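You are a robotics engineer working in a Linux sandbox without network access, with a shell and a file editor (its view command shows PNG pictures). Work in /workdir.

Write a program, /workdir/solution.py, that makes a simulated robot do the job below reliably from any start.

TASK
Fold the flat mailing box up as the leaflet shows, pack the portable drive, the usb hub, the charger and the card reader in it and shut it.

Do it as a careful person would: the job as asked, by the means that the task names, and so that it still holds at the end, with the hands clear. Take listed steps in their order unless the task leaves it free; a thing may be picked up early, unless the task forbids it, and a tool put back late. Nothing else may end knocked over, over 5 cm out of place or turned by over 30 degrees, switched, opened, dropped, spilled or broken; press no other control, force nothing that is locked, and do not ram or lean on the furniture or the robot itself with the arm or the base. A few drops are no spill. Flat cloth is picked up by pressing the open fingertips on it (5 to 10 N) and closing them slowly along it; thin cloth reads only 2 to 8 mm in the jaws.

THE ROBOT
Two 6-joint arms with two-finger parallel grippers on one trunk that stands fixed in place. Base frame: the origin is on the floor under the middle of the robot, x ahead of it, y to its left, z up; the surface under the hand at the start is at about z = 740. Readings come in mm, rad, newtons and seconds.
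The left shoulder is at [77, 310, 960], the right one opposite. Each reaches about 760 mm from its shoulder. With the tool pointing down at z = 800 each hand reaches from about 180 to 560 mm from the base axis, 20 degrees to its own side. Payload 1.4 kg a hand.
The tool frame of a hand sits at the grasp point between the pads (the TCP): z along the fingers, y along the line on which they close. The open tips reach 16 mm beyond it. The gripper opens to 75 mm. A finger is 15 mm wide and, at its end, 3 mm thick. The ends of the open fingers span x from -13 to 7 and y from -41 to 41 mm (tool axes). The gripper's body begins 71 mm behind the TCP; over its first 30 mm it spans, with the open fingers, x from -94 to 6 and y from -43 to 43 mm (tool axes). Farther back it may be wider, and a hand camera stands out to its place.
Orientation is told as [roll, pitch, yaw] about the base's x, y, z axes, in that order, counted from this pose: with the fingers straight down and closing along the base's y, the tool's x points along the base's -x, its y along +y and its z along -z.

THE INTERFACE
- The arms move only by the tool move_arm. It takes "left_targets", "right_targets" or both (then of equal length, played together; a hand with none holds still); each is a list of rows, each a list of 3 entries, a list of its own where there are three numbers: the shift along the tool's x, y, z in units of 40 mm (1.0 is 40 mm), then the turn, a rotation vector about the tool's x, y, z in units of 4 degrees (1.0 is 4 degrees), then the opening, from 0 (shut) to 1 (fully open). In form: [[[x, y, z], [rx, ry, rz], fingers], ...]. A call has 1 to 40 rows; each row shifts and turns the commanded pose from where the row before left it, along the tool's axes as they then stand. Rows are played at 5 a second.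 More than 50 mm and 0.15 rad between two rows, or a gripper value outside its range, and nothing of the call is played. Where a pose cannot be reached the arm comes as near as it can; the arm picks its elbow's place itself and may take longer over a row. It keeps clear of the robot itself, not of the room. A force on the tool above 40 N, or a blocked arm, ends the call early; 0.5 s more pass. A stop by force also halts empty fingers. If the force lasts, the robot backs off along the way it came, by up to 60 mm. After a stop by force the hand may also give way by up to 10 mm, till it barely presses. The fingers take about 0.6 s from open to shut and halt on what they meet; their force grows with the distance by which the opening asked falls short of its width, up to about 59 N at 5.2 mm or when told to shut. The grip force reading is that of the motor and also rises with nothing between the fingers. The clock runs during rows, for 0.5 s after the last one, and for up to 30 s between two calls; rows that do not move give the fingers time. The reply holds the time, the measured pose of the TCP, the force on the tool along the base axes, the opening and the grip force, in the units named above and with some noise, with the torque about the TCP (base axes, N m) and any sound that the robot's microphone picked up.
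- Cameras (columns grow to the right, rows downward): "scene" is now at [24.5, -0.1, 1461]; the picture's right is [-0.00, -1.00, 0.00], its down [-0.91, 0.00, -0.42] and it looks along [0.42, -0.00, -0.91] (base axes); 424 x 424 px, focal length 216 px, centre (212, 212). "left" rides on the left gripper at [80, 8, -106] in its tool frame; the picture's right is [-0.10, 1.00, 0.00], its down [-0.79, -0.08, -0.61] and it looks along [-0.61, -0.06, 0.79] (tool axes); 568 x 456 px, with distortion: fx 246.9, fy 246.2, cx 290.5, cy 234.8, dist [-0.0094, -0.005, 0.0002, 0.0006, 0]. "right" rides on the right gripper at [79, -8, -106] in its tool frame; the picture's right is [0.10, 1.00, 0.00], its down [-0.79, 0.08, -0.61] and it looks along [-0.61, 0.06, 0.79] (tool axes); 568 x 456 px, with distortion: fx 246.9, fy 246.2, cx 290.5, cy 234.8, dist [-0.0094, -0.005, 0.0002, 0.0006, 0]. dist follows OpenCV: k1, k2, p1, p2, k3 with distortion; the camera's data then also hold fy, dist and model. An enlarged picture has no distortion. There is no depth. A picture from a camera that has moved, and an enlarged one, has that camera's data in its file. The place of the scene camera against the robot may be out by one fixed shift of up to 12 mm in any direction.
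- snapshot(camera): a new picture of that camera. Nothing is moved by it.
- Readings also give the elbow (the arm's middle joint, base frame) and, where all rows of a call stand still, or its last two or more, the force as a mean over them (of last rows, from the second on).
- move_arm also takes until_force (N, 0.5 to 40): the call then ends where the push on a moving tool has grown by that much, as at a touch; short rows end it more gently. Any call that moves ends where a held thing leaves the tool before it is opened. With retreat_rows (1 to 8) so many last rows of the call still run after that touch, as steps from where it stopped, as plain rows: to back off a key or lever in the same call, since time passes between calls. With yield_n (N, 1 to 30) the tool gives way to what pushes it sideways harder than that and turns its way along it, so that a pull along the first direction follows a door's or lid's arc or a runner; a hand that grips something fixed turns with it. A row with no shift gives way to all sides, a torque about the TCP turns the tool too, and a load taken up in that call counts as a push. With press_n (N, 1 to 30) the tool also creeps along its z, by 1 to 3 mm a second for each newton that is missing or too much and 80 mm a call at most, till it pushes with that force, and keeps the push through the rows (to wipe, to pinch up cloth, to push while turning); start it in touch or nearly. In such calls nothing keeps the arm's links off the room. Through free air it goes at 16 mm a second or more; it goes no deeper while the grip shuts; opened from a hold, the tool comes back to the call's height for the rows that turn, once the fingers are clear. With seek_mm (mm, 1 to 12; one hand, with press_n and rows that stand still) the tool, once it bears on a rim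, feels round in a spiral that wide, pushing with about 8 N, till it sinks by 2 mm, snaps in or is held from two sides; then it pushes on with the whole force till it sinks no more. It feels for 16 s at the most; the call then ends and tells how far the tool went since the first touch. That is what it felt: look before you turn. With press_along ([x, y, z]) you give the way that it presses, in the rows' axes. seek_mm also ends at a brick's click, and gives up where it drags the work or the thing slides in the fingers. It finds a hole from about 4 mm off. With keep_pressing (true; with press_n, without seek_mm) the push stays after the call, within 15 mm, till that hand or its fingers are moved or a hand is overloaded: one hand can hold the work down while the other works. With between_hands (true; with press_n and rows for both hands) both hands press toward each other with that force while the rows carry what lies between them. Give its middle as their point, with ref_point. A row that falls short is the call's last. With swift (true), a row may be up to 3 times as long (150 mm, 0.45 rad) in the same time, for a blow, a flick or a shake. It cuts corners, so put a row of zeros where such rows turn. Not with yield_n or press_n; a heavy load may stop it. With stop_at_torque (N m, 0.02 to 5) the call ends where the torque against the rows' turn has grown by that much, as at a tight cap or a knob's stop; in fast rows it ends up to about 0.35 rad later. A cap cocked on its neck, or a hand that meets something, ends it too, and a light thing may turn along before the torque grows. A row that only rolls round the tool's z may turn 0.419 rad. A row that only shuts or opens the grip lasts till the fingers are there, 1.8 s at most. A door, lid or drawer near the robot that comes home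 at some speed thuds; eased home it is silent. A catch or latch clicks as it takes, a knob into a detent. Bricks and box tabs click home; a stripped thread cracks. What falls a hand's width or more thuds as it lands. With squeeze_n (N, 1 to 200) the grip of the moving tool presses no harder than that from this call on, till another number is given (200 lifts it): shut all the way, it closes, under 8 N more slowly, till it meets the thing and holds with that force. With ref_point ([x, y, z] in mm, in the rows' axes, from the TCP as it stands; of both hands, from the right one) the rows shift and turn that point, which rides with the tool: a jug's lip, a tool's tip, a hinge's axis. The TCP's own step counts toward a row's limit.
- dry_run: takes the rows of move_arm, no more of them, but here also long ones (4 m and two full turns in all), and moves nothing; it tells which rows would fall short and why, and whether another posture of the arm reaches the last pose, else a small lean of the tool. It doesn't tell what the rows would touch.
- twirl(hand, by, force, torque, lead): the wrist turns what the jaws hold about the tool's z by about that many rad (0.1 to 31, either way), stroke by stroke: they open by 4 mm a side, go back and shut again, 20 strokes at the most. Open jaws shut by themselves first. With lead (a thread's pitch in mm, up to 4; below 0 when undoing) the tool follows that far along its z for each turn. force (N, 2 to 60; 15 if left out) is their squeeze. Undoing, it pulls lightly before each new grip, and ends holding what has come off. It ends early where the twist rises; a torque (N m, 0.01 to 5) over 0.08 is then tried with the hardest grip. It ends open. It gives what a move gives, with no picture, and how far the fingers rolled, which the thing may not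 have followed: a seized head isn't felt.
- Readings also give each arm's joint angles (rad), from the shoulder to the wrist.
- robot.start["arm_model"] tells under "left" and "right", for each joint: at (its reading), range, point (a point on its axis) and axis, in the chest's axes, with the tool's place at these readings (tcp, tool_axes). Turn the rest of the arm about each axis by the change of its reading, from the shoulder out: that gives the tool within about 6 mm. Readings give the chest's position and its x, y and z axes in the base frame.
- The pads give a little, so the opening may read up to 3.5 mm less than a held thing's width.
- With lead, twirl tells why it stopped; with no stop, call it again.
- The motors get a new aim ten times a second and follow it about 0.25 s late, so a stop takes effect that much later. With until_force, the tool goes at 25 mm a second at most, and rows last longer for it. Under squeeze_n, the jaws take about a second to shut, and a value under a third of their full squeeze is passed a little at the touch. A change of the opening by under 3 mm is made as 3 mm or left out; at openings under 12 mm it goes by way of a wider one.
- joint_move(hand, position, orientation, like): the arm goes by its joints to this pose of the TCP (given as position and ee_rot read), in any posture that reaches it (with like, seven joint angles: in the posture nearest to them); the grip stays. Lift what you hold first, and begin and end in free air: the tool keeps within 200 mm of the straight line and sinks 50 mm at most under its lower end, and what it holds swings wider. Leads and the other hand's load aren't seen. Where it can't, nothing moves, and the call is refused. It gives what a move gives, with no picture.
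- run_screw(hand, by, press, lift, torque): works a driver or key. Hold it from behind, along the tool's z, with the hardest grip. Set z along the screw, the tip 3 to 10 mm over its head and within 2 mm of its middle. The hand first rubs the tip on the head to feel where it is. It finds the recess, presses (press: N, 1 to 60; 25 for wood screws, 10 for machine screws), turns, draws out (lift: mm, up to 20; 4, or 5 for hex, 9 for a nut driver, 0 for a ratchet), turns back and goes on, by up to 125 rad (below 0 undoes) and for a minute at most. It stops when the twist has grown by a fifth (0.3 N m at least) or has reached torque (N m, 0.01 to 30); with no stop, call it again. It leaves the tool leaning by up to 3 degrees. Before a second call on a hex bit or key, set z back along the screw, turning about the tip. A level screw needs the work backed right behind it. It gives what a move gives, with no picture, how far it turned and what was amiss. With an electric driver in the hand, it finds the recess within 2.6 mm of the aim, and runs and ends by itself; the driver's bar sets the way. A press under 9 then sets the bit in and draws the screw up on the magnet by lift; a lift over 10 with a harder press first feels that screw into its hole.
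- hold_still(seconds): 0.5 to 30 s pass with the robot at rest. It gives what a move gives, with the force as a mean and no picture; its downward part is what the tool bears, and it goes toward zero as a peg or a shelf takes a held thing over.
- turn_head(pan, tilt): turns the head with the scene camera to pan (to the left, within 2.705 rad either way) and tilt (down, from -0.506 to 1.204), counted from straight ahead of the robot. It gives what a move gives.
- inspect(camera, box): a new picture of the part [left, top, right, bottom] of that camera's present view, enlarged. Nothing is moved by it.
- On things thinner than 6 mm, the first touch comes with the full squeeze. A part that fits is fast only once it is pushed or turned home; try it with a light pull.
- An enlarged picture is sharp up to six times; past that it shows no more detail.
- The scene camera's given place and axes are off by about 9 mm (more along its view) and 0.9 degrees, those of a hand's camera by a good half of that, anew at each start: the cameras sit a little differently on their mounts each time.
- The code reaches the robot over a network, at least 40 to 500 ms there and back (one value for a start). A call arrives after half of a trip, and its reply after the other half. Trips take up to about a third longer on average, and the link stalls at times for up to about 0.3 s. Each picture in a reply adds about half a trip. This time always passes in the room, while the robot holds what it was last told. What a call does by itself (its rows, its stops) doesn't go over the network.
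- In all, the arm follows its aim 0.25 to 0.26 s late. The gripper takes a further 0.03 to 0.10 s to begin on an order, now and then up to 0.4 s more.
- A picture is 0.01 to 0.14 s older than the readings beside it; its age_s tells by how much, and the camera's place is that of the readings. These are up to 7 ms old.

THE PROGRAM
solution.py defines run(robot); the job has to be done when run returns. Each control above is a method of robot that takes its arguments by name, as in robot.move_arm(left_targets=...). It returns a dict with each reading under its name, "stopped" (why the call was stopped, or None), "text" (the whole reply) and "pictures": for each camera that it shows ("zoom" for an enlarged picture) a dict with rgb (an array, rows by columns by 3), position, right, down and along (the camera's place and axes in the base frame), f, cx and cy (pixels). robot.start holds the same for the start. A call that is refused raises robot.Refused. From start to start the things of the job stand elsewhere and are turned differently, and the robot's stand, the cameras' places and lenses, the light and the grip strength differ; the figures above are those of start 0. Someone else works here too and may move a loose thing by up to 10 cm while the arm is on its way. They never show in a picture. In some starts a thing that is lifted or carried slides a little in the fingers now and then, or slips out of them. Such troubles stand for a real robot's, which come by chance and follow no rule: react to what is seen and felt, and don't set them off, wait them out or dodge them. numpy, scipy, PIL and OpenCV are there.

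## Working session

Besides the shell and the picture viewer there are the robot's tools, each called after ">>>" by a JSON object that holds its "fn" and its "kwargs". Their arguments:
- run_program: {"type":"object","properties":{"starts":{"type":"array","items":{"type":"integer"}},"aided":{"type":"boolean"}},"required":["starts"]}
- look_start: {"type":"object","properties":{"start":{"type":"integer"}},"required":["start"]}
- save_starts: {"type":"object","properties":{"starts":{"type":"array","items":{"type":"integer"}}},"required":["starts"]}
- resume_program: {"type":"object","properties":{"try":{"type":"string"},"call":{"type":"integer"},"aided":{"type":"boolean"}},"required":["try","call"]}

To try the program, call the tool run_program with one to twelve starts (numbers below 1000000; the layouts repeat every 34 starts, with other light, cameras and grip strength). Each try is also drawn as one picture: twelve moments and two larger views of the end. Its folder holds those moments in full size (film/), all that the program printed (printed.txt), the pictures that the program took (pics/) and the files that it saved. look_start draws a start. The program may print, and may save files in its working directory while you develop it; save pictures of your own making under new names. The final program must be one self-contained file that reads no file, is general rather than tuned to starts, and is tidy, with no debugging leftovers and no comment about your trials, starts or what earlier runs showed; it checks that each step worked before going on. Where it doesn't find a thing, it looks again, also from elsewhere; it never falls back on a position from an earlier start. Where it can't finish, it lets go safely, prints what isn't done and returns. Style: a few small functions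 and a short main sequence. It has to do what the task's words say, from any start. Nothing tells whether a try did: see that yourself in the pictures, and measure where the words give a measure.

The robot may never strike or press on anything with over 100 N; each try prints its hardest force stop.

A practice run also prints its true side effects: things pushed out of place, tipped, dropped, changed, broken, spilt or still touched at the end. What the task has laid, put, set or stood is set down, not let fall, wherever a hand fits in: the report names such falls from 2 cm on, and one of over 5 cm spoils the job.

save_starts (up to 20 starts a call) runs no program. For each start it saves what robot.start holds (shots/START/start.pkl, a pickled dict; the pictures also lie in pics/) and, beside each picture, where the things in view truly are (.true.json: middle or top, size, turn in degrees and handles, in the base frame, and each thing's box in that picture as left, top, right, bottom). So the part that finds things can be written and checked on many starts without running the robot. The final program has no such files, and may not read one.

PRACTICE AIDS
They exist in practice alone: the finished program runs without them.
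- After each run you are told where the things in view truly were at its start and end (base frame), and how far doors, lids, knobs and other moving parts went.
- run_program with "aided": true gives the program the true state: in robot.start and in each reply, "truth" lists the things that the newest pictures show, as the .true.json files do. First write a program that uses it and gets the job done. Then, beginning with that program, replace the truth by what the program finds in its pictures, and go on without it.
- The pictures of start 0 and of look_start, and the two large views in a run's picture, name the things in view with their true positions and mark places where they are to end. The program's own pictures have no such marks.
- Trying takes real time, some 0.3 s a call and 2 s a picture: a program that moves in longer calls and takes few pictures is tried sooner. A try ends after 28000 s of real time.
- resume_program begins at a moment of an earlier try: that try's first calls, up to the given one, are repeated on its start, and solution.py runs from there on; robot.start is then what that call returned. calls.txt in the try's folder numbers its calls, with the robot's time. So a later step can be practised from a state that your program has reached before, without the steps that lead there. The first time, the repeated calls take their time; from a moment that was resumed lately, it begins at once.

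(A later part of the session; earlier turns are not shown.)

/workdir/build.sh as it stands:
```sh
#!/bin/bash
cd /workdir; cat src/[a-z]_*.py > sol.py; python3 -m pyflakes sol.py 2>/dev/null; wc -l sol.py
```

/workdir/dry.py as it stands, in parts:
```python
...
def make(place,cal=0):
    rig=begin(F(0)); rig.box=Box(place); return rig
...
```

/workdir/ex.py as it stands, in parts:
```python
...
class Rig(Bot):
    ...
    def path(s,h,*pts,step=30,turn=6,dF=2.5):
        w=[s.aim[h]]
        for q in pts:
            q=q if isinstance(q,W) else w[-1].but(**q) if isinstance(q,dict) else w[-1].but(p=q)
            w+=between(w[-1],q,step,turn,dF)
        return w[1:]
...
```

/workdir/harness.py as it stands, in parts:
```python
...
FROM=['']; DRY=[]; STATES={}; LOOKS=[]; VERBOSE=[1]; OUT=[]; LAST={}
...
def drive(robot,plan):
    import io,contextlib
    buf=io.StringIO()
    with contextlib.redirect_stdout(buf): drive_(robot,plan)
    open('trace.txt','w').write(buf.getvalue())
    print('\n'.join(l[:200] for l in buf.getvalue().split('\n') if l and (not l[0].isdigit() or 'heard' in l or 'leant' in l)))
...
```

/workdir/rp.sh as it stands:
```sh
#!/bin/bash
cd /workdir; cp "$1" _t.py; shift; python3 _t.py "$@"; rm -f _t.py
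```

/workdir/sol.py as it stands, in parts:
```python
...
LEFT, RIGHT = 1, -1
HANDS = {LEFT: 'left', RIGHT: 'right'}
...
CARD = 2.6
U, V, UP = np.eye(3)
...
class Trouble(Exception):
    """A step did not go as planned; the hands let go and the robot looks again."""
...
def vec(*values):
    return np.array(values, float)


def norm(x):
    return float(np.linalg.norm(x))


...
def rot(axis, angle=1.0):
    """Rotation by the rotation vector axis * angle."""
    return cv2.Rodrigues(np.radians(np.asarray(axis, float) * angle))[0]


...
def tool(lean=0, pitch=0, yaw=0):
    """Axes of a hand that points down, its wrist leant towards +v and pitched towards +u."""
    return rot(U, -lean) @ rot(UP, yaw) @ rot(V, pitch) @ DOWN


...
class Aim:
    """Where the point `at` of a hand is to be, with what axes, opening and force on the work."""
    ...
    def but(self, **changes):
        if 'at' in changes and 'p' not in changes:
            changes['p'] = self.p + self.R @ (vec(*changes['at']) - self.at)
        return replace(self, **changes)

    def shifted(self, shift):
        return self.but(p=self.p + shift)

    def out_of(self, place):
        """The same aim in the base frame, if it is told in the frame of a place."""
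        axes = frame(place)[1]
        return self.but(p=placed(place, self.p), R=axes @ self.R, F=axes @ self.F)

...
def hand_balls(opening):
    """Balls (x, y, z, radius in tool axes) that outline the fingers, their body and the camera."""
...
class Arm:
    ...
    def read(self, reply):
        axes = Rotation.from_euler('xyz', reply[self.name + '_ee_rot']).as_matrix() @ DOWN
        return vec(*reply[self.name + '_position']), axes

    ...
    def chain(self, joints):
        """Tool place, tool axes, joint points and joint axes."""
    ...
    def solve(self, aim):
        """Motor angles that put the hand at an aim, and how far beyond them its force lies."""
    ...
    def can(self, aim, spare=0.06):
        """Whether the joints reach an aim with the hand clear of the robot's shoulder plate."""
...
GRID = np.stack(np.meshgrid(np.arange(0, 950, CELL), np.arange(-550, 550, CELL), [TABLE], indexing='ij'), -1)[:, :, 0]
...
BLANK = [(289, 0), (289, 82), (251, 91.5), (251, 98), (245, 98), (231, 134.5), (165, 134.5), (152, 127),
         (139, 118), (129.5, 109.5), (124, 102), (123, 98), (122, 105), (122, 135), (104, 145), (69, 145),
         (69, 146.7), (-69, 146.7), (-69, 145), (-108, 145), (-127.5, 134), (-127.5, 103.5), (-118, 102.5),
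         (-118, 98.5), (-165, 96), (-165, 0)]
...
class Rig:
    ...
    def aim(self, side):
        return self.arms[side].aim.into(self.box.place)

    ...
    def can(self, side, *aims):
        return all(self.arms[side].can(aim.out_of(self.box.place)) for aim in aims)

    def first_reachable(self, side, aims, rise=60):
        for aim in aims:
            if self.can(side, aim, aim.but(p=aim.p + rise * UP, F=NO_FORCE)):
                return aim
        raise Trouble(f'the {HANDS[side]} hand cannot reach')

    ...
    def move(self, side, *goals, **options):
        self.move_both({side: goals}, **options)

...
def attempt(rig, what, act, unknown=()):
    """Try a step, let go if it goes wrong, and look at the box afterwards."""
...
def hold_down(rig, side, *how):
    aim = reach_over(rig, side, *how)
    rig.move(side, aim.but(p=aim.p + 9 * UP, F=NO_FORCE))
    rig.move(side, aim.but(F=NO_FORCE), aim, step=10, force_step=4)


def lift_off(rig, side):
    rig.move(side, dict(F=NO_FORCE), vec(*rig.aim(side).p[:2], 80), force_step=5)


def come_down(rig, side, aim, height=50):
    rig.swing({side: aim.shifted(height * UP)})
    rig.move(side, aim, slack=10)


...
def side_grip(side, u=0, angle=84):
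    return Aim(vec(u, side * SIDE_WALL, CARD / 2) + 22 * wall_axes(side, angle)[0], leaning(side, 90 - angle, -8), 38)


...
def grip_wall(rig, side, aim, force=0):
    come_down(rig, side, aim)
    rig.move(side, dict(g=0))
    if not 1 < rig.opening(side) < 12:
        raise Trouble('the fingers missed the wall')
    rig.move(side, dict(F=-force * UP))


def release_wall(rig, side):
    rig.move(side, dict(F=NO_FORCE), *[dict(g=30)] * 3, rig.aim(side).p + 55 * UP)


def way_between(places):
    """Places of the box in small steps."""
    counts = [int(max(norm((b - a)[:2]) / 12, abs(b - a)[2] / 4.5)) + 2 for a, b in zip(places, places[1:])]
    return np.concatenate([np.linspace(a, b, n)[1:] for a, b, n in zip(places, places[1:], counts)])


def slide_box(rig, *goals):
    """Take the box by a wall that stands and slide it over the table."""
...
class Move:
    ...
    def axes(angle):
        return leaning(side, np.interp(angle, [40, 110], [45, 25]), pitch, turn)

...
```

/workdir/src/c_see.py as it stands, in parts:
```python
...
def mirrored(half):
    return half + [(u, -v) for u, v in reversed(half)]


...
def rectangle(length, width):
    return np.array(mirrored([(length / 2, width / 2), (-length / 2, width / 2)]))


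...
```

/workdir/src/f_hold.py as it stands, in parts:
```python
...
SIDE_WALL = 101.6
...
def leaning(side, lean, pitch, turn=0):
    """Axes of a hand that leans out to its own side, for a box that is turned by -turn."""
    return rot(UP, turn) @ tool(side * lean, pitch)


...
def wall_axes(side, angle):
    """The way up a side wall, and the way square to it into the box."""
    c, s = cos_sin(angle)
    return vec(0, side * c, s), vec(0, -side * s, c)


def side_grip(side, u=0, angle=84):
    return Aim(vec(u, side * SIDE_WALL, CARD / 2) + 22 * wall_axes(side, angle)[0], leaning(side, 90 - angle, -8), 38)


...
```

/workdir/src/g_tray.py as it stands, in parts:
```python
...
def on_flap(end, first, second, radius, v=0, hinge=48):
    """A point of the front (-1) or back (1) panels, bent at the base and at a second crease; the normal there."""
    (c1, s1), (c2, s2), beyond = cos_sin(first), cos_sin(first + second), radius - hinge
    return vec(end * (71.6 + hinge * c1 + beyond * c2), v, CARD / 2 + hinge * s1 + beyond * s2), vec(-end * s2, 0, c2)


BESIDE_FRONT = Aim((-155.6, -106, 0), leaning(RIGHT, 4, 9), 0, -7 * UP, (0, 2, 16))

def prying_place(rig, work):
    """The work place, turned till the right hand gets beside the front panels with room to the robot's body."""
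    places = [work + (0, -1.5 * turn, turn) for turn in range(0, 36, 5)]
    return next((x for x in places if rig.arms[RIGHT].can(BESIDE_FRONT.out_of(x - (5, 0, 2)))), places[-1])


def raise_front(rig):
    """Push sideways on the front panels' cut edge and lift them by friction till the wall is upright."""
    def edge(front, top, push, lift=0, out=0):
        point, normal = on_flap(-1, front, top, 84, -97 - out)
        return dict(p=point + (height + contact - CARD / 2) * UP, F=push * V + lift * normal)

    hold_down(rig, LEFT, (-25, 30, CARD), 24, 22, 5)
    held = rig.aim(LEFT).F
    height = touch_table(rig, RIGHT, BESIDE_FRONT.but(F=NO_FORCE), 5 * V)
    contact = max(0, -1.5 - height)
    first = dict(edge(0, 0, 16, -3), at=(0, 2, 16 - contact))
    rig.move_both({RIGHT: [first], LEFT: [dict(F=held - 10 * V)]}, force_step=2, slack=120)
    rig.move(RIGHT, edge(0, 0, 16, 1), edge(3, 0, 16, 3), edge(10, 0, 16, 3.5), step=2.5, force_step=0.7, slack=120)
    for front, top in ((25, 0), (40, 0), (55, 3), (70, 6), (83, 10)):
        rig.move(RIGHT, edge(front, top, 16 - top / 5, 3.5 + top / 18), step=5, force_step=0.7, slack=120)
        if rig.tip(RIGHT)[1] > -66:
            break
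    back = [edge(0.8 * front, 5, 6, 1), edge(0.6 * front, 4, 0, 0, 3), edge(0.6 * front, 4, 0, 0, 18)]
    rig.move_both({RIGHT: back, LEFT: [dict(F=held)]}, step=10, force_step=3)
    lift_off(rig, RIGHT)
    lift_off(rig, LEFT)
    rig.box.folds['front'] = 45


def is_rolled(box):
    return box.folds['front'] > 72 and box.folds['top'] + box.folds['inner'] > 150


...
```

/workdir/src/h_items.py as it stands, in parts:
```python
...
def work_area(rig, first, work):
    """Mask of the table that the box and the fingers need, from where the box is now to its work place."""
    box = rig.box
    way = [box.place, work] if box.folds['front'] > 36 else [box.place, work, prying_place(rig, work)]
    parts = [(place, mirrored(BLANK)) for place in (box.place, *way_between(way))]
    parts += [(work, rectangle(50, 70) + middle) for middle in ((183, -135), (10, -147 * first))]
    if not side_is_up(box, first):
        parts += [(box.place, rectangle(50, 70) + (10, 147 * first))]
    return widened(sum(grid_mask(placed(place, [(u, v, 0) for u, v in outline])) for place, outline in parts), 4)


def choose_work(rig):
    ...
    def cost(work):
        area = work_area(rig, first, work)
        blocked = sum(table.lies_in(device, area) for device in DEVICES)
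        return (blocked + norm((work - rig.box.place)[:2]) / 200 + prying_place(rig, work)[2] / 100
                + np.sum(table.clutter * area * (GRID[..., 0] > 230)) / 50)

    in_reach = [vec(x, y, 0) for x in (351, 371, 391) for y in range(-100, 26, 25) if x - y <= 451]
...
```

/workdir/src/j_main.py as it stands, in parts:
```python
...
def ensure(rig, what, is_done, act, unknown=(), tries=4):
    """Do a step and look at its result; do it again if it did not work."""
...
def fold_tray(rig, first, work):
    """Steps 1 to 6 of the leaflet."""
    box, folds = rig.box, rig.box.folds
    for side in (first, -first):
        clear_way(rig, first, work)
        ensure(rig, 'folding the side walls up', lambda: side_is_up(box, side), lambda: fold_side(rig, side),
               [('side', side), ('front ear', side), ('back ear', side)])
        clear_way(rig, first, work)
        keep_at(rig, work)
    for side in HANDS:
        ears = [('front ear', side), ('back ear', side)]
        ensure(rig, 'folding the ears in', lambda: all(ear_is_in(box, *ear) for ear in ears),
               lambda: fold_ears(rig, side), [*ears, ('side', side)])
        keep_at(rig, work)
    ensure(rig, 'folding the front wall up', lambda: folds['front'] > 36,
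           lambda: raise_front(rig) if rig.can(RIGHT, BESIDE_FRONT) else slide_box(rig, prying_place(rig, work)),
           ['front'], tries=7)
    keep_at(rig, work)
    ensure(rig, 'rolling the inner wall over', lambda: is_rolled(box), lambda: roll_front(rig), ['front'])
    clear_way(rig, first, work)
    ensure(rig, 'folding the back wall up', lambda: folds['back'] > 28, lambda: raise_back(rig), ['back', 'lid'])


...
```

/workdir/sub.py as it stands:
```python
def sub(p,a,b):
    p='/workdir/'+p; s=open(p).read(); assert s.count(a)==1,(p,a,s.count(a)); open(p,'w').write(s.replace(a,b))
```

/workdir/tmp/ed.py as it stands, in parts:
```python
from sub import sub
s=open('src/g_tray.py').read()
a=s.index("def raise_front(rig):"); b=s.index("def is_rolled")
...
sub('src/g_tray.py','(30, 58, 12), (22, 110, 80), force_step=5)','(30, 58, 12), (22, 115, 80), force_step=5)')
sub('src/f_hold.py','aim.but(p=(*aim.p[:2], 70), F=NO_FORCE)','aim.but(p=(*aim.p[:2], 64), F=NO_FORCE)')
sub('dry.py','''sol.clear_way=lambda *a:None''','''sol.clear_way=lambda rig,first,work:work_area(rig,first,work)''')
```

```bash
cd /workdir; cp -r src tmp/src_089; cat > tmp/t.py <<'EOF'
from sub import sub
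s=open('src/g_tray.py').read()
a=s.index('BESIDE_FRONT = Aim'); b=s.index('def is_rolled')
new='''def raise_front(rig):
    """One hand tips the box, so that a finger of the other gets under the front panels and lifts them."""
    def under(angle, force, out=0):
        point, normal = on_flap(-1, angle, np.clip(angle / 5 - 7, 0, 10), 76, -98 - out)
        return beside.but(p=point - 1.3 * normal, F=force * (normal + 0.8 * V), at=(7, 4, -10))

    beside = rig.first_reachable(RIGHT, (Aim((-146, -116, 5), rot(UP, ahead) @ tool(-35, 0, -35))
                                         for ahead in range(10, 50, 10)))
    grip_wall(rig, LEFT, side_grip(LEFT, -20))
    grip = rig.aim(LEFT)
    rig.move(LEFT, dict(p=grip.p + vec(0, 4, 20), R=rot(U, -12) @ grip.R, F=0.6 * UP), step=8)
    come_down(rig, RIGHT, beside, 60)
    rig.move(RIGHT, beside.shifted(30 * V), dict(p=beside.p + vec(0, 30, -3), F=-4 * UP), step=10)
    rig.move(LEFT, grip.but(R=rot(U, -7) @ grip.R).shifted(2 * V), step=8)
    release_wall(rig, LEFT)
    hold_down(rig, LEFT, (-10, 20, CARD), 22, 22, 5)
    rig.move(RIGHT, under(25, 3.5), step=5, force_step=1.5)
    rig.move(RIGHT, *[under(angle, 3.3 + angle / 100) for angle in range(35, 86, 10)], step=6, slack=40)
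    rig.move(RIGHT, under(65, 1.5), under(48, 0), under(40, 0, 5), under(40, 0, 30), step=12)
    lift_off(rig, RIGHT)
    lift_off(rig, LEFT)
    rig.box.folds['front'] = 45


'''
open('src/g_tray.py','w').write(s[:a]+new+s[b:])
sub('src/j_main.py',"""    ensure(rig, 'folding the front wall up', lambda: folds['front'] > 36,
           lambda: raise_front(rig) if rig.can(RIGHT, BESIDE_FRONT) else slide_box(rig, prying_place(rig, work)),
           ['front'], tries=7)
""","""    ensure(rig, 'folding the front wall up', lambda: folds['front'] > 36, lambda: raise_front(rig), ['front'])
""")
sub('src/h_items.py',"""    way = [box.place, work] if box.folds['front'] > 36 else [box.place, work, prying_place(rig, work)]
    parts = [(place, mirrored(BLANK)) for place in (box.place, *way_between(way))]
    parts += [(work, rectangle(50, 70) + middle) for middle in ((183, -135), (10, -147 * first))]
""","""    parts = [(place, mirrored(BLANK)) for place in (box.place, *way_between([box.place, work]))]
    parts += [(work, rectangle(50, 70) + middle) for middle in ((183, -135), (-135, -125), (10, -147 * first))]
""")
sub('src/h_items.py',"""        return (blocked + norm((work - rig.box.place)[:2]) / 200 + prying_place(rig, work)[2] / 100
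                + np.sum(table.clutter * area * (GRID[..., 0] > 230)) / 50)
""","""        cluttered = np.sum(table.clutter * area * (GRID[..., 0] > 230)) / 50
        return blocked + cluttered + norm((work - rig.box.place)[:2]) / 200
""")
EOF
./rp.sh tmp/t.py; ./build.sh; python3 dry.py 351,25,0 351,-100,0 391,-50,0 2>&1 | grep -v "^[0-9]" | head -20
cat > solution.py <<'EOF'
import sys; sys.path.insert(0,'/workdir')
from harness import *
FROM[0]='089_start'
def plan(rig):
    attempt(rig,'front',lambda: raise_front(rig),['front'])
def run(robot): drive(robot,plan)
EOF
```

```text
1728 sol.py
-- [351.  25.   0.]
PLATE raise_front:1159 right 1 [205. -61. 742.]
PLATE raise_front:1163 right 1 [204.3 -70.8 768.3]
-- [ 351. -100.    0.]
PLATE raise_front:1159 right 1 [ 205. -186.  742.]
PLATE raise_front:1163 right 1 [ 204.3 -195.8  768.3]
-- [391. -50.   0.]
PLATE raise_front:1159 right 1 [ 245. -136.  742.]
PLATE raise_front:1163 right 1 [ 244.3 -145.8  768.3]
```

>>> {"fn": "resume_program", "kwargs": {"try": "089_start3", "call": 260, "aided": true}}

```text
start 3: the program ran to its end; ended at 463 s after 13 calls; force stops 0; side effects: none; picture: runs/090_start3/film.png
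truly, at the start (base frame, mm): flat mailing box middle [348.0, 3.0, 741.0], turned -66.0 degrees; portable drive middle [285.0, 271.0, 748.0], turned -176.0 degrees; flat mailing box inside top [350.0, 4.0, 743.0], turned -66.0 degrees; usb hub middle [583.0, 273.0, 749.0], turned -127.0 degrees; charger middle [342.0, -235.0, 750.0], turned 131.0 degrees; card reader middle [574.0, -212.0, 748.0], turned 97.0 degrees; flat mailing box left back ear middle [383.0, 154.0, 741.0], turned to 0.0 degrees (shut 90.0, open 0.0); flat mailing box right front ear middle [311.0, -150.0, 741.0], turned to -0.0 degrees (shut 90.0, open 0.0); flat mailing box right side middle [399.0, -110.0, 741.0], turned to 0.0 degrees (shut 90.0, open 0.0); flat mailing box left side middle [297.0, 116.0, 741.0], turned to 0.0 degrees (shut 90.0, open 0.0); flat mailing box left lid wing middle [472.0, 183.0, 741.0], turned to 0.0 degrees (shut 90.0, open 0.0); flat mailing box back wall middle [434.0, 41.0, 741.0], turned to -0.0 degrees (shut 90.0, open 0.0); flat mailing box right back ear middle [484.0, -72.0, 741.0], turned to 0.0 degrees (shut 90.0, open 0.0); flat mailing box front wall middle [262.0, -36.0, 741.0], turned to -0.0 degrees (shut 90.0, open 0.0); flat mailing box wall top middle [239.0, -46.0, 741.0], turned to -0.0 degrees (shut 90.0, open 0.0); flat mailing box left front ear middle [209.0, 77.0, 741.0], turned to -0.0 degrees (shut 90.0, open 0.0)
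truly, at the end (base frame, mm): flat mailing box middle [359.0, 26.0, 742.0], turned -89.0 degrees; portable drive middle [285.0, 271.0, 748.0], turned -176.0 degrees; flat mailing box inside top [361.0, 26.0, 743.0], turned -89.0 degrees; usb hub middle [583.0, 273.0, 749.0], turned -127.0 degrees; charger middle [342.0, -235.0, 750.0], turned 131.0 degrees; card reader middle [574.0, -212.0, 748.0], turned 97.0 degrees; air bulb middle [245.0, 485.0, 784.0], turned -90.0 degrees; key brush middle [245.0, 545.0, 781.0], turned -90.0 degrees; purple cloth middle [446.0, 396.0, 760.0], its own corners [[392.0, 322.0, 742.0], [460.0, 369.0, 741.0], [571.0, 391.0, 741.0], [341.0, 477.0, 741.0]], 31% lying open; lens pen middle [245.0, 605.0, 773.0], turned -90.0 degrees; flat mailing box left side middle [357.0, 135.0, 763.0], turned to 69.3 degrees (shut 90.0, open 0.0); flat mailing box left front ear middle [284.0, 108.0, 773.0], turned to 80.3 degrees (shut 90.0, open 0.0); supply tester middle [170.0, -660.0, 751.0], turned -176.0 degrees; flat mailing box left back ear middle [424.0, 113.0, 771.0], turned to 92.6 degrees (shut 90.0, open 0.0); flat mailing box right side middle [361.0, -81.0, 764.0], turned to 76.1 degrees (shut 90.0, open 0.0); flat mailing box right front ear middle [288.0, -55.0, 770.0], turned to 80.8 degrees (shut 90.0, open 0.0)
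truly, parts that move: flat mailing box left back ear turns from 90 (shut) to 0 (open) degrees: 0 at the start, -41.8 to 172 on the way, 92.6 at the end; flat mailing box right front ear turns from 90 (shut) to 0 (open) degrees: -0 at the start, -30.5 to 155 on the way, 80.8 at the end; flat mailing box right side turns from 90 (shut) to 0 (open) degrees: 0 at the start, 0 to 148.3 on the way, 76.1 at the end; flat mailing box left side turns from 90 (shut) to 0 (open) degrees: 0 at the start, 0 to 151.3 on the way, 69.3 at the end; flat mailing box left lid wing turns from 90 (shut) to 0 (open) degrees: 0 at the start, 0 to 0.2 on the way, 0.2 at the end; flat mailing box back wall turns from 90 (shut) to 0 (open) degrees: -0 at the start, -0 to 0.1 on the way, 0 at the end; flat mailing box right back ear turns from 90 (shut) to 0 (open) degrees: 0 at the start, -30.5 to 172.1 on the way, 91.4 at the end; flat mailing box front wall turns from 90 (shut) to 0 (open) degrees: -0 at the start, -0 to 0.2 on the way, 0.1 at the end
state from /workdir/runs/089_start3/rigs.pkl 441.4
   TROUBLE in play: a pose was out of reach
front: a pose was out of reach
end t=463 calls=13 real=32 cpu=3
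```

```bash
cd /workdir; cat runs/090_start3/trace.txt | cut -c1-260; cat > tmp/t.py <<'EOF'
from dry import *
rig=make(vec(351,0,0))
arm=rig.arms[RIGHT]
for w in (vec(351,25,0),vec(351,-100,0),vec(391,-50,0)):
  for ahead in (10,20,30):
    for yaw in (-35,-45):
      R=rot(UP,ahead)@tool(-35,0,yaw)
      for nm,aim in (('beside',Aim((-146,-116,5),R)),('in',Aim((-146,-86,2),R,0,-4*UP)),('u25',Aim((-140,-98,33),R,0,(1.5,2.8,3.2),(7,4,-10)))):
        j,g,room=arm.solve(aim.out_of(w)); (p,axes),b=arm.chain(j+g)[:2],hand_balls(0); P=p+b[:,:3]@axes.T
        print(w,ahead,yaw,nm,'room%.2f'%room,np.round(j,2),'cam',P[-2],arm.can(aim.out_of(w)))
EOF
./rp.sh tmp/t.py | head -40
```

```text
state from /workdir/runs/089_start3/rigs.pkl 441.4
1 come_down:975 LS=82 LFE=80 LBE=93 RFE=81 RBE=92 RS=76 @359,25,1 dri:285,271,8,y-176 hub:583,273,9,y-127 cha:342,-235,10,y131 rea:574,-212,8,y97 
2 come_down:976 l[-21 106 21] lag[1 -2 2] F[0 0 1] o38.1  
3 grip_wall:1001 l[-23 106 20] lag[3 -2 3] F[-1 0 1] o2.1 LS=85 @359,27,1 
4 grip_wall:1004 l[-23 106 20] lag[3 -2 3] F[-1 1 2] o2.1  
5 raise_front:1157 l[-21 109 43] lag[1 -2 0] F[1 -1 -1] o2.1 LS=68 @360,26,1 tilt6 
6 come_down:975 @360,26,1 tilt6 
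   TROUBLE in play: a pose was out of reach
7 come_down:976 r[-145 -120 7] lag[0 0 0] F[0 0 1] @360,26,1 tilt6  right hand out of reach, approached as far as the arm can: row 2 (row 2: the arm would meet the robot's body; short by 4.0 mm and 0.0 rad)
front: a pose was out of reach
8 let_go:706 l[-32 123 153] lag[12 -15 -110] F[0 0 -1] o75.0 LS=69 
10 let_go:706 r[-149 -146 115] lag[4 26 -108] F[0 1 -1]  
13 t463 LOOK q0.77 [350.8  27.5   0.7] true-[ 8.2 -1.5  0.3] FW=-0(nan) 0.5s
end t=463 calls=13 real=32 cpu=3
[351.  25.   0.] 10 -35 beside room0.42 [ 0.4  0.5  2.6 -0.1  0.6 -0.9] cam [ 144.5 -134.8  873.6] True
[351.  25.   0.] 10 -35 in room0.45 [ 0.5  0.5  2.6 -0.2  0.6 -1.1] cam [ 142.  -106.4  862.7] False
[351.  25.   0.] 10 -35 u25 room0.49 [ 0.5  0.5  2.6 -0.1  0.6 -1. ] cam [ 161.9 -101.1  883.9] True
[351.  25.   0.] 10 -45 beside room0.40 [ 0.4  0.5  2.6 -0.1  0.6 -1.1] cam [ 152.  -124.3  879.8] True
[351.  25.   0.] 10 -45 in room0.43 [ 0.5  0.5  2.6 -0.2  0.6 -1.2] cam [149.5 -95.5 868.3] True
[351.  25.   0.] 10 -45 u25 room0.46 [ 0.5  0.5  2.6 -0.2  0.6 -1.2] cam [167.8 -92.3 891.2] True
[351.  25.   0.] 20 -35 beside room0.55 [ 0.4  0.5  2.5  0.1  0.6 -0.7] cam [ 153.  -144.6  873.6] True
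[351.  25.   0.] 20 -35 in room0.59 [ 0.5  0.6  2.5 -0.   0.6 -0.8] cam [ 151.2 -116.3  862.6] False
[351.  25.   0.] 20 -35 u25 room0.61 [ 0.5  0.5  2.4  0.1  0.6 -0.8] cam [ 168.2 -110.4  882.8] True
[351.  25.   0.] 20 -45 beside room0.53 [ 0.4  0.5  2.5  0.1  0.6 -0.9] cam [ 158.6 -133.   879.8] True
[351.  25.   0.] 20 -45 in room0.57 [ 0.5  0.6  2.5 -0.   0.6 -1. ] cam [ 156.5 -104.2  868.2] True
[351.  25.   0.] 20 -45 u25 room0.59 [ 0.5  0.5  2.5  0.   0.6 -1. ] cam [ 172.6 -100.7  890.1] True
[351.  25.   0.] 30 -35 beside room0.68 [ 0.5  0.6  2.4  0.2  0.6 -0.5] cam [ 163.1 -152.8  873.6] True
[351.  25.   0.] 30 -35 in room0.72 [ 0.6  0.6  2.3  0.2  0.6 -0.7] cam [ 162.1 -124.7  862.2] False
[351.  25.   0.] 30 -35 u25 room0.74 [ 0.5  0.6  2.3  0.2  0.6 -0.6] cam [ 175.8 -118.1  881.9] True
[351.  25.   0.] 30 -45 beside room0.67 [ 0.4  0.6  2.4  0.2  0.6 -0.7] cam [ 166.6 -140.5  879.8] True
[351.  25.   0.] 30 -45 in room0.70 [ 0.5  0.6  2.4  0.2  0.6 -0.8] cam [ 165.2 -111.8  867.9] False
[351.  25.   0.] 30 -45 u25 room0.72 [ 0.5  0.6  2.3  0.2  0.6 -0.8] cam [ 178.4 -107.7  889.2] True
[ 351. -100.    0.] 10 -35 beside room0.47 [-0.2  0.5  2.6  0.3  0.6 -0.2] cam [ 144.5 -259.8  873.6] True
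[ 351. -100.    0.] 10 -35 in room0.43 [-0.   0.5  2.6  0.2  0.6 -0.4] cam [ 145.4 -231.7  862.9] False
[ 351. -100.    0.] 10 -35 u25 room0.47 [-0.   0.5  2.6  0.2  0.6 -0.4] cam [ 157.4 -228.8  882.2] True
[ 351. -100.    0.] 10 -45 beside room0.47 [-0.2  0.5  2.6  0.3  0.6 -0.3] cam [ 152.  -249.3  879.8] True
[ 351. -100.    0.] 10 -45 in room0.42 [-0.   0.5  2.6  0.2  0.6 -0.5] cam [ 152.5 -220.8  868.7] True
[ 351. -100.    0.] 10 -45 u25 room0.45 [-0.1  0.5  2.6  0.2  0.6 -0.5] cam [ 163.7 -219.9  889.2] True
[ 351. -100.    0.] 20 -35 beside room0.57 [-0.1  0.5  2.5  0.4  0.5 -0.1] cam [ 153.  -269.6  873.6] True
[ 351. -100.    0.] 20 -35 in room0.54 [ 0.   0.5  2.5  0.3  0.6 -0.2] cam [ 154.7 -241.8  862.3] False
[ 351. -100.    0.] 20 -35 u25 room0.57 [ 0.   0.5  2.5  0.3  0.6 -0.2] cam [ 163.9 -237.2  881.6] True
[ 351. -100.    0.] 20 -45 beside room0.57 [-0.1  0.6  2.5  0.4  0.5 -0.2] cam [ 158.6 -258.   879.8] True
[ 351. -100.    0.] 20 -45 in room0.53 [ 0.   0.6  2.5  0.3  0.6 -0.4] cam [ 159.8 -229.9  868.1] True
[ 351. -100.    0.] 20 -45 u25 room0.56 [-0.   0.5  2.5  0.3  0.6 -0.4] cam [ 168.6 -227.4  888.7] True
[ 351. -100.    0.] 30 -35 beside room0.66 [-0.   0.6  2.4  0.5  0.5  0. ] cam [ 163.1 -277.8  873.6] True
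[ 351. -100.    0.] 30 -35 in room0.64 [ 0.1  0.6  2.4  0.4  0.6 -0.1] cam [ 165.6 -250.1  861.6] False
[ 351. -100.    0.] 30 -35 u25 room0.66 [ 0.1  0.6  2.4  0.5  0.6 -0.1] cam [ 171.7 -244.6  881. ] True
[ 351. -100.    0.] 30 -45 beside room0.66 [-0.1  0.6  2.4  0.5  0.5 -0.1] cam [ 166.6 -265.5  879.8] True
[ 351. -100.    0.] 30 -45 in room0.64 [ 0.1  0.6  2.4  0.4  0.5 -0.2] cam [ 168.5 -237.5  867.4] False
[ 351. -100.    0.] 30 -45 u25 room0.65 [ 0.1  0.6  2.4  0.5  0.5 -0.2] cam [ 174.6 -234.   888.1] True
[391. -50.   0.] 10 -35 beside room0.59 [ 0.1  0.5  2.5  0.2  0.6 -0.5] cam [ 184.5 -209.8  873.6] True
[391. -50.   0.] 10 -35 in room0.57 [ 0.2  0.5  2.5  0.1  0.6 -0.6] cam [ 183.5 -181.1  862.9] False
[391. -50.   0.] 10 -35 u25 room0.61 [ 0.2  0.5  2.4  0.2  0.6 -0.6] cam [ 199.6 -178.5  882.8] True
[391. -50.   0.] 10 -45 beside room0.57 [ 0.1  0.5  2.5  0.2  0.6 -0.6] cam [ 192.  -199.3  879.8] True
```

```bash
cd /workdir; cat > tmp/t.py <<'EOF'
s=open('src/g_tray.py').read()
a=s.index('def raise_front'); b=s.index('def is_rolled')
new='''def raise_front(rig):
    """One hand tips the box, so that a finger of the other gets under the front panels and lifts them."""
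    def under(angle, force, out=0):
        point, normal = on_flap(-1, angle, np.clip(angle / 5 - 7, 0, 10), 76, -98 - out)
        return beside.but(p=point - 1.3 * normal, F=force * (normal + (1.1 - angle / 110) * V), at=(7, 4, -9))

    beside = rig.first_reachable(RIGHT, (Aim((-146, -121, 7), rot(UP, ahead) @ tool(-31, 0, -90))
                                         for ahead in range(20, 50, 10)))
    grip_wall(rig, LEFT, side_grip(LEFT, -20))
    grip = rig.aim(LEFT)
    rig.move(LEFT, dict(p=grip.p + vec(4, 0, 32), R=rot(V, 6) @ grip.R, F=0.4 * UP), step=10)
    come_down(rig, RIGHT, beside, 60)
    rig.move(RIGHT, beside.shifted(30 * V), dict(p=beside.p + vec(0, 30, -3.5), F=-4 * UP), step=10)
    rig.move(LEFT, grip, step=8)
    release_wall(rig, LEFT)
    hold_down(rig, LEFT, (-10, 20, CARD), 22, 22, 5)
    rig.move(RIGHT, under(25, 3.5), step=5, force_step=1.5)
    rig.move(RIGHT, *[under(angle, 3.3 + angle / 100) for angle in range(35, 86, 10)], step=6, slack=40)
    rig.move(RIGHT, under(65, 1.5), under(48, 0), under(40, 0, 5), under(40, 0, 30), step=12)
    lift_off(rig, RIGHT)
    lift_off(rig, LEFT)
    rig.box.folds['front'] = 45


'''
open('src/g_tray.py','w').write(s[:a]+new+s[b:])
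EOF
./rp.sh tmp/t.py; ./build.sh; python3 dry.py 351,25,0 351,-100,0 391,-50,0 2>&1 | grep -v "^[0-9]" | head -20
```

```text
1728 sol.py
-- [351.  25.   0.]
-- [ 351. -100.    0.]
-- [391. -50.   0.]
```

>>> {"fn": "resume_program", "kwargs": {"try": "089_start3", "call": 260, "aided": true}}

```text
start 3: the program ran to its end; ended at 482 s after 20 calls; force stops 0; side effects: none; picture: runs/091_start3/film.png
truly, at the start (base frame, mm): flat mailing box middle [348.0, 3.0, 741.0], turned -66.0 degrees; portable drive middle [285.0, 271.0, 748.0], turned -176.0 degrees; flat mailing box inside top [350.0, 4.0, 743.0], turned -66.0 degrees; usb hub middle [583.0, 273.0, 749.0], turned -127.0 degrees; charger middle [342.0, -235.0, 750.0], turned 131.0 degrees; card reader middle [574.0, -212.0, 748.0], turned 97.0 degrees; flat mailing box left back ear middle [383.0, 154.0, 741.0], turned to 0.0 degrees (shut 90.0, open 0.0); flat mailing box right front ear middle [311.0, -150.0, 741.0], turned to -0.0 degrees (shut 90.0, open 0.0); flat mailing box right side middle [399.0, -110.0, 741.0], turned to 0.0 degrees (shut 90.0, open 0.0); flat mailing box left side middle [297.0, 116.0, 741.0], turned to 0.0 degrees (shut 90.0, open 0.0); flat mailing box left lid wing middle [472.0, 183.0, 741.0], turned to 0.0 degrees (shut 90.0, open 0.0); flat mailing box back wall middle [434.0, 41.0, 741.0], turned to -0.0 degrees (shut 90.0, open 0.0); flat mailing box right back ear middle [484.0, -72.0, 741.0], turned to 0.0 degrees (shut 90.0, open 0.0); flat mailing box front wall middle [262.0, -36.0, 741.0], turned to -0.0 degrees (shut 90.0, open 0.0); flat mailing box wall top middle [239.0, -46.0, 741.0], turned to -0.0 degrees (shut 90.0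, open 0.0); flat mailing box left front ear middle [209.0, 77.0, 741.0], turned to -0.0 degrees (shut 90.0, open 0.0)
truly, at the end (base frame, mm): flat mailing box middle [362.0, 32.0, 741.0], turned -90.0 degrees; portable drive middle [285.0, 271.0, 748.0], turned -176.0 degrees; flat mailing box inside top [364.0, 32.0, 743.0], turned -90.0 degrees; usb hub middle [583.0, 273.0, 749.0], turned -127.0 degrees; charger middle [342.0, -235.0, 750.0], turned 131.0 degrees; card reader middle [574.0, -212.0, 748.0], turned 97.0 degrees; air bulb middle [245.0, 485.0, 784.0], turned -90.0 degrees; key brush middle [245.0, 545.0, 781.0], turned -90.0 degrees; purple cloth middle [446.0, 396.0, 760.0], its own corners [[392.0, 322.0, 742.0], [460.0, 369.0, 741.0], [571.0, 391.0, 741.0], [341.0, 477.0, 741.0]], 31% lying open; lens pen middle [245.0, 605.0, 773.0], turned -90.0 degrees; flat mailing box left side middle [362.0, 136.0, 764.0], turned to 81.4 degrees (shut 90.0, open 0.0); flat mailing box left front ear middle [289.0, 108.0, 768.0], turned to 80.3 degrees (shut 90.0, open 0.0); supply tester middle [170.0, -660.0, 751.0], turned -176.0 degrees; flat mailing box left back ear middle [429.0, 112.0, 767.0], turned to 92.6 degrees (shut 90.0, open 0.0); flat mailing box right side middle [363.0, -75.0, 764.0], turned to 76.1 degrees (shut 90.0, open 0.0); flat mailing box right front ear middle [290.0, -48.0, 770.0], turned to 80.8 degrees (shut 90.0, open 0.0)
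truly, parts that move: flat mailing box left back ear turns from 90 (shut) to 0 (open) degrees: 0 at the start, 0 to 92.6 on the way, 92.6 at the end; flat mailing box right front ear turns from 90 (shut) to 0 (open) degrees: -0 at the start, -0 to 80.9 on the way, 80.8 at the end; flat mailing box right side turns from 90 (shut) to 0 (open) degrees: 0 at the start, 0 to 76.1 on the way, 76.1 at the end; flat mailing box left side turns from 90 (shut) to 0 (open) degrees: 0 at the start, 0 to 88.2 on the way, 81.4 at the end; flat mailing box left lid wing turns from 90 (shut) to 0 (open) degrees: 0 at the start, 0 to 0.2 on the way, 0.2 at the end; flat mailing box back wall turns from 90 (shut) to 0 (open) degrees: -0 at the start, -0.1 to 1.2 on the way, -0 at the end; flat mailing box right back ear turns from 90 (shut) to 0 (open) degrees: 0 at the start, 0 to 91.5 on the way, 91.4 at the end; flat mailing box front wall turns from 90 (shut) to 0 (open) degrees: -0 at the start, -0 to 1.6 on the way, 0.7 at the end
state from /workdir/runs/089_start3/rigs.pkl 441.4
end t=482 calls=20 real=58 cpu=2
```

```bash
cd /workdir; cat runs/$(ls runs | tail -1)/trace.txt | cut -c1-260
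```

```text
state from /workdir/runs/089_start3/rigs.pkl 441.4
1 come_down:975 LS=82 LFE=80 LBE=93 RFE=81 RBE=92 RS=76 @359,25,1 dri:285,271,8,y-176 hub:583,273,9,y-127 cha:342,-235,10,y131 rea:574,-212,8,y97 
2 come_down:976 l[-21 106 21] lag[1 -2 2] F[0 0 1] o38.1  
3 grip_wall:1001 l[-23 106 20] lag[3 -2 3] F[-1 0 1] o2.1 LS=85 @359,27,1 
4 grip_wall:1004 l[-23 106 20] lag[3 -2 3] F[0 -1 2] o2.1  
5 raise_front:1157 l[-15 105 54] lag[-1 -1 1] F[-2 0 0] o2.1 LS=81 @363,25,0 tilt7 
6 come_down:975 @363,25,0 tilt7 
7 come_down:976 r[-144 -124 5] lag[-2 3 2] F[-1 1 1] @364,25,0 tilt7 
8 raise_front:1159 r[-144 -96 0] lag[-2 5 4] F[-1 -2 7] @364,25,0 tilt7 
9 raise_front:1160 l[-20 107 22] lag[0 -3 1] F[1 1 0] o2.1 LS=88 FW=2 @362,29,1 tilt3 
10 release_wall:1008 l[-19 105 78] lag[-1 -1 0] F[0 0 -1] o30.0 LS=82 @363,32,0 
12 hold_down:966 l[-9 23 9] lag[-1 -3 3] F[-1 0 1]  
13 hold_down:967 l[-12 26 -3] lag[2 -6 6] F[1 0 22]  
14 raise_front:1163 r[-127 -89 42] lag[-14 -9 -10] F[0 0 0]  
15 raise_front:1164 r[-50 -92 83] lag[-25 -6 -6] F[-1 0 0]  
16 raise_front:1165 r[-132 -131 49] lag[1 3 1] F[1 0 -1]  
17 lift_off:971 r[-129 -129 80] lag[-1 1 0] F[1 0 -1]  
18 lift_off:971 l[-7 20 79] lag[-3 0 1] F[0 1 0]  
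20 t482 LOOK q0.82 [354.5  32.2   0.1] true-[ 7.5 -0.2 -0.1] FW=0(nan) 0.6s
end t=482 calls=20 real=58 cpu=2
```

```bash
cd /workdir; cat > tmp/t.py <<'EOF'
from sub import sub
s=open('src/g_tray.py').read()
a=s.index('def raise_front'); b=s.index('def is_rolled')
new='''def raise_front(rig):
    """Hold the box by a side wall and tip it up on its front crease, so that the table folds the front wall."""
    def tipped(grip, angle, force):
        crease, turned = vec(-71.6, 0, CARD / 2), rot(V, -angle)
        ahead = max(0, 430 - rig.box.place[0]) * (angle / 80) ** 2
        return Aim(crease + turned @ (grip.p - crease) + ahead * U, turned @ grip.R, 0, -force * UP)

    for side, pitch in itertools.product((20, 15, 10), HANDS):
        side, pitch = pitch, side
        grip = side_grip(side, -35, 84, 14, pitch)
        way = [tipped(grip, angle, min(angle / 4, 4)) for angle in range(0, 86, 5)]
        if rig.can(side, grip.shifted(60 * UP), *way):
            grip_wall(rig, side, grip)
            for k in range(0,len(way),3): rig.move(side, *way[k:k+3])
            rig.move(side, *[tipped(grip, angle, max(0, angle / 10 - 4)) for angle in range(80, -1, -5)])
            release_wall(rig, side)
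            rig.box.folds['front'] = 45
            return
    raise Trouble('no hand can tip the box')


'''
open('src/g_tray.py','w').write(s[:a]+new+s[b:])
sub('src/f_hold.py','''def side_grip(side, u=0, angle=84):
    return Aim(vec(u, side * SIDE_WALL, CARD / 2) + 22 * wall_axes(side, angle)[0], leaning(side, 90 - angle, -8), 38)
''','''def side_grip(side, u=0, angle=84, height=22, pitch=-8):
    point = vec(u, side * SIDE_WALL, CARD / 2) + height * wall_axes(side, angle)[0]
    return Aim(point, leaning(side, 90 - angle, pitch), 38)
''')
EOF
./rp.sh tmp/t.py; ./build.sh; cat > tmp/t.py <<'EOF'
from dry import *
rig=make(vec(351,0,0))
works=[vec(x,y,0) for x in (351,371,391) for y in range(-100,26,25) if x-y<=451]
for far in (430,450,470):
 for pitch in (25,20,15,10):
  for u in (-35,-10):
    out=''
    for w in works:
        rig.box.place=w; c=''
        def tipped(grip, angle, force):
            crease, turned = vec(-71.6, 0, CARD / 2), rot(V, -angle)
            ahead = max(0, far - rig.box.place[0]) * (angle / 80) ** 2
            return Aim(crease + turned @ (grip.p - crease) + ahead * U, turned @ grip.R, 0, -force * UP)
        for side in HANDS:
            grip = side_grip(side, u, 84, 14, pitch)
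            way = [tipped(grip, angle, min(angle / 4, 4)) for angle in range(0, 86, 5)]
            ok=[rig.can(side,a) for a in way]
            c+=('%02d'%(5*(ok+[False]).index(False)-5) if ok[0] and rig.can(side,grip.shifted(60*UP)) else '--')+'/'
        out+=c[:-1]+' '
    print(far,pitch,u,out)
EOF
./rp.sh tmp/t.py
```

```text
1726 sol.py
430 25 -35 50/45 50/45 50/45 50/50 50/50 50/50 65/55 60/60 60/60 60/60 60/60 85/70 85/70 85/85 70/85 
430 25 -10 --/60 85/65 85/65 85/85 85/85 85/85 --/85 --/85 85/85 85/85 85/85 --/85 --/85 --/-- 85/-- 
430 20 -35 40/40 40/40 40/40 40/40 40/40 40/40 55/50 55/50 55/50 50/50 50/55 85/60 85/65 65/65 65/85 
430 20 -10 85/55 85/55 60/55 60/55 60/60 55/60 85/70 85/85 85/85 85/85 85/85 85/85 85/85 85/85 85/85 
430 15 -35 35/35 35/35 35/35 35/35 35/35 35/35 45/45 45/45 45/45 45/45 45/45 65/55 60/55 60/60 60/60 
430 15 -10 55/45 50/50 50/50 50/50 50/50 50/50 85/60 85/65 85/85 85/85 85/85 85/80 85/85 85/85 85/85 
430 10 -35 30/30 30/30 30/30 30/30 30/30 30/30 40/40 40/40 40/40 40/40 40/40 55/50 55/50 55/55 50/55 
430 10 -10 45/40 45/40 45/40 45/45 45/45 45/45 85/55 85/55 85/80 80/80 80/85 85/75 85/80 80/80 80/85 
450 25 -35 85/85 85/85 85/85 85/85 85/85 85/85 85/85 85/85 85/85 85/85 85/85 85/85 85/85 85/85 85/85 
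450 25 -10 --/85 85/85 85/85 85/85 85/85 85/85 --/85 --/85 85/85 85/85 85/85 --/85 --/85 --/-- 85/-- 
450 20 -35 85/45 85/45 50/45 50/45 50/50 45/50 85/85 85/85 85/85 85/85 85/85 85/85 85/85 85/85 85/85 
450 20 -10 85/85 85/85 85/85 85/85 85/85 85/85 85/85 85/85 85/85 85/85 85/85 85/85 85/85 85/85 85/85 
450 15 -35 40/35 40/35 40/35 40/40 40/40 40/40 85/75 85/80 85/80 85/85 80/85 85/80 85/80 85/85 80/85 
450 15 -10 85/75 85/80 85/85 85/85 85/85 85/85 85/80 85/85 85/85 85/85 85/85 85/85 85/85 85/85 85/85 
450 10 -35 30/30 30/30 30/30 30/30 30/30 30/30 85/45 85/45 80/45 50/50 45/80 85/75 80/75 80/80 75/80 
450 10 -10 85/50 85/75 85/80 85/80 80/80 80/85 85/75 85/80 85/80 80/80 80/85 85/80 85/80 80/80 80/85 
470 25 -35 85/85 85/85 85/85 85/85 85/85 85/85 85/85 85/85 85/85 85/85 85/85 85/85 85/85 85/85 85/85 
470 25 -10 --/85 85/85 85/85 85/85 85/85 85/85 --/85 --/85 85/85 85/85 85/85 --/85 --/85 --/-- 85/-- 
470 20 -35 85/85 85/85 85/85 85/85 85/85 85/85 85/85 85/85 85/85 85/85 85/85 85/85 85/85 85/85 85/85 
470 20 -10 85/85 85/85 85/85 85/85 85/85 85/85 85/85 85/85 85/85 85/85 85/85 85/85 85/85 85/85 85/85 
470 15 -35 85/45 85/45 85/80 85/85 85/85 85/85 85/80 85/80 85/85 85/85 85/85 85/80 85/85 85/85 85/85 
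470 15 -10 85/80 85/85 85/85 85/85 85/85 85/85 85/85 85/85 85/85 85/85 85/85 85/85 85/85 85/85 85/85 
470 10 -35 35/30 35/35 35/35 35/35 35/35 35/35 85/75 85/75 80/75 80/80 75/80 85/75 80/75 80/80 75/80 
470 10 -10 85/75 85/75 85/80 85/80 85/85 80/85 85/75 85/80 85/80 85/85 80/85 85/80 85/80 85/85 80/85 
```

```bash
cd /workdir; cat > tmp/t.py <<'EOF'
s=open('src/g_tray.py').read()
a=s.index('def raise_front'); b=s.index('def is_rolled')
new='''def raise_front(rig):
    """Hold the box by a side wall and tip it up on its front crease, so that the table folds the front wall."""
    grip, crease = side_grip(LEFT, -10, 84, 19, 18), vec(-71.6, 0, CARD / 2)

    def tipped(angle, force):
        turned, ahead = rot(V, -angle), (470 - rig.box.place[0]) * (angle / 80) ** 2 * U
        return Aim(crease + turned @ (grip.p - crease) + ahead, turned @ grip.R, 0, -force * UP)

    grip_wall(rig, LEFT, grip)
    for k in range(0,80,10): rig.move(LEFT, *[tipped(angle, min(angle / 4, 4)) for angle in (k+5,k+10)])
    rig.move(LEFT, *[tipped(angle, max(0, angle / 10 - 4)) for angle in range(75, -1, -5)])
    release_wall(rig, LEFT)
    rig.box.folds['front'] = 42


'''
open('src/g_tray.py','w').write(s[:a]+new+s[b:])
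EOF
./rp.sh tmp/t.py; ./build.sh;  python3 dry.py 351,25,0 351,-100,0 391,-50,0 2>&1 | grep -v "^[0-9]" | head -20
```

```text
1720 sol.py
-- [351.  25.   0.]
-- [ 351. -100.    0.]
-- [391. -50.   0.]
```

>>> {"fn": "resume_program", "kwargs": {"try": "089_start3", "call": 260, "aided": true}}

```text
start 3: the program ran to its end; ended at 458 s after 13 calls; force stops 0; side effects: none; picture: runs/092_start3/film.png
truly, at the start (base frame, mm): flat mailing box middle [348.0, 3.0, 741.0], turned -66.0 degrees; portable drive middle [285.0, 271.0, 748.0], turned -176.0 degrees; flat mailing box inside top [350.0, 4.0, 743.0], turned -66.0 degrees; usb hub middle [583.0, 273.0, 749.0], turned -127.0 degrees; charger middle [342.0, -235.0, 750.0], turned 131.0 degrees; card reader middle [574.0, -212.0, 748.0], turned 97.0 degrees; flat mailing box left back ear middle [383.0, 154.0, 741.0], turned to 0.0 degrees (shut 90.0, open 0.0); flat mailing box right front ear middle [311.0, -150.0, 741.0], turned to -0.0 degrees (shut 90.0, open 0.0); flat mailing box right side middle [399.0, -110.0, 741.0], turned to 0.0 degrees (shut 90.0, open 0.0); flat mailing box left side middle [297.0, 116.0, 741.0], turned to 0.0 degrees (shut 90.0, open 0.0); flat mailing box left lid wing middle [472.0, 183.0, 741.0], turned to 0.0 degrees (shut 90.0, open 0.0); flat mailing box back wall middle [434.0, 41.0, 741.0], turned to -0.0 degrees (shut 90.0, open 0.0); flat mailing box right back ear middle [484.0, -72.0, 741.0], turned to 0.0 degrees (shut 90.0, open 0.0); flat mailing box front wall middle [262.0, -36.0, 741.0], turned to -0.0 degrees (shut 90.0, open 0.0); flat mailing box wall top middle [239.0, -46.0, 741.0], turned to -0.0 degrees (shut 90.0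, open 0.0); flat mailing box left front ear middle [209.0, 77.0, 741.0], turned to -0.0 degrees (shut 90.0, open 0.0)
truly, at the end (base frame, mm): flat mailing box middle [353.0, 27.0, 742.0], turned -89.0 degrees; portable drive middle [285.0, 271.0, 748.0], turned -176.0 degrees; flat mailing box inside top [354.0, 27.0, 743.0], turned -89.0 degrees; usb hub middle [583.0, 273.0, 749.0], turned -127.0 degrees; charger middle [342.0, -235.0, 750.0], turned 131.0 degrees; card reader middle [574.0, -212.0, 748.0], turned 97.0 degrees; air bulb middle [245.0, 485.0, 784.0], turned -90.0 degrees; key brush middle [245.0, 545.0, 781.0], turned -90.0 degrees; purple cloth middle [446.0, 396.0, 760.0], its own corners [[392.0, 322.0, 742.0], [460.0, 369.0, 741.0], [571.0, 391.0, 741.0], [341.0, 477.0, 741.0]], 31% lying open; lens pen middle [245.0, 605.0, 773.0], turned -90.0 degrees; flat mailing box left side middle [352.0, 131.0, 764.0], turned to 81.5 degrees (shut 90.0, open 0.0); flat mailing box left front ear middle [279.0, 103.0, 768.0], turned to 79.6 degrees (shut 90.0, open 0.0); supply tester middle [170.0, -660.0, 751.0], turned -176.0 degrees; flat mailing box right side middle [354.0, -80.0, 764.0], turned to 76.1 degrees (shut 90.0, open 0.0); flat mailing box left back ear middle [419.0, 107.0, 767.0], turned to 92.4 degrees (shut 90.0, open 0.0); flat mailing box right front ear middle [280.0, -54.0, 770.0], turned to 80.0 degrees (shut 90.0, open 0.0)
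truly, parts that move: flat mailing box left back ear turns from 90 (shut) to 0 (open) degrees: 0 at the start, 0 to 92.6 on the way, 92.4 at the end; flat mailing box right front ear turns from 90 (shut) to 0 (open) degrees: -0 at the start, -0 to 80.9 on the way, 80 at the end; flat mailing box right side turns from 90 (shut) to 0 (open) degrees: 0 at the start, 0 to 76.1 on the way, 76.1 at the end; flat mailing box left side turns from 90 (shut) to 0 (open) degrees: 0 at the start, 0 to 85.1 on the way, 81.5 at the end; flat mailing box left lid wing turns from 90 (shut) to 0 (open) degrees: 0 at the start, 0 to 0.2 on the way, 0.2 at the end; flat mailing box back wall turns from 90 (shut) to 0 (open) degrees: -0 at the start, -1 to -0 on the way, -0 at the end; flat mailing box right back ear turns from 90 (shut) to 0 (open) degrees: 0 at the start, 0 to 91.5 on the way, 91.3 at the end; flat mailing box front wall turns from 90 (shut) to 0 (open) degrees: -0 at the start, -0 to 33.7 on the way, 12 at the end
state from /workdir/runs/089_start3/rigs.pkl 441.4
front: the left hand is not where it should be
end t=458 calls=13 real=26 cpu=2
```

```bash
cd /workdir; cat runs/$(ls runs | tail -1)/trace.txt | cut -c1-260
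```

```text
state from /workdir/runs/089_start3/rigs.pkl 441.4
1 come_down:975 LS=82 LFE=80 LBE=93 RFE=81 RBE=92 @359,25,1 dri:285,271,8,y-176 hub:583,273,9,y-127 cha:342,-235,10,y131 rea:574,-212,8,y97 
2 come_down:976 l[-11 105 19] lag[1 -2 1] F[-1 0 2] o38.1  
3 grip_wall:1002 l[-11 105 19] lag[1 -1 1] F[-1 1 1] o2.1 LS=85 
4 grip_wall:1005 l[-11 105 19] lag[1 -1 1] F[-1 -1 2] o2.1  
5 raise_front:1157 l[-15 106 28] lag[3 -2 3] F[1 -1 1] o2.1 FW=8 @357,27,1 tilt8 
6 raise_front:1157 l[-21 106 38] lag[8 -3 2] F[2 0 2] o2.1 FW=14 WT=2 @354,28,1 tilt17 
7 raise_front:1157 l[-27 107 45] lag[16 -3 3] F[1 -2 3] o2.1 FW=23 @350,28,1 tilt26 
8 raise_front:1157 l[-32 107 49] lag[25 -4 6] F[-1 -1 5] o2.1 FW=34 @345,27,1 tilt34 
front: the left hand is not where it should be
9 let_go:706 l[-49 114 163] lag[42 -10 -107] F[0 0 -1] o74.7 LS=82 FW=12 RS=76 @353,27,1 
13 t458 LOOK q0.76 [344.2  27.2   0.2] true-[ 8.8 -0.2  0.8] FW=10(nan) 0.5s
end t=458 calls=13 real=26 cpu=2
```

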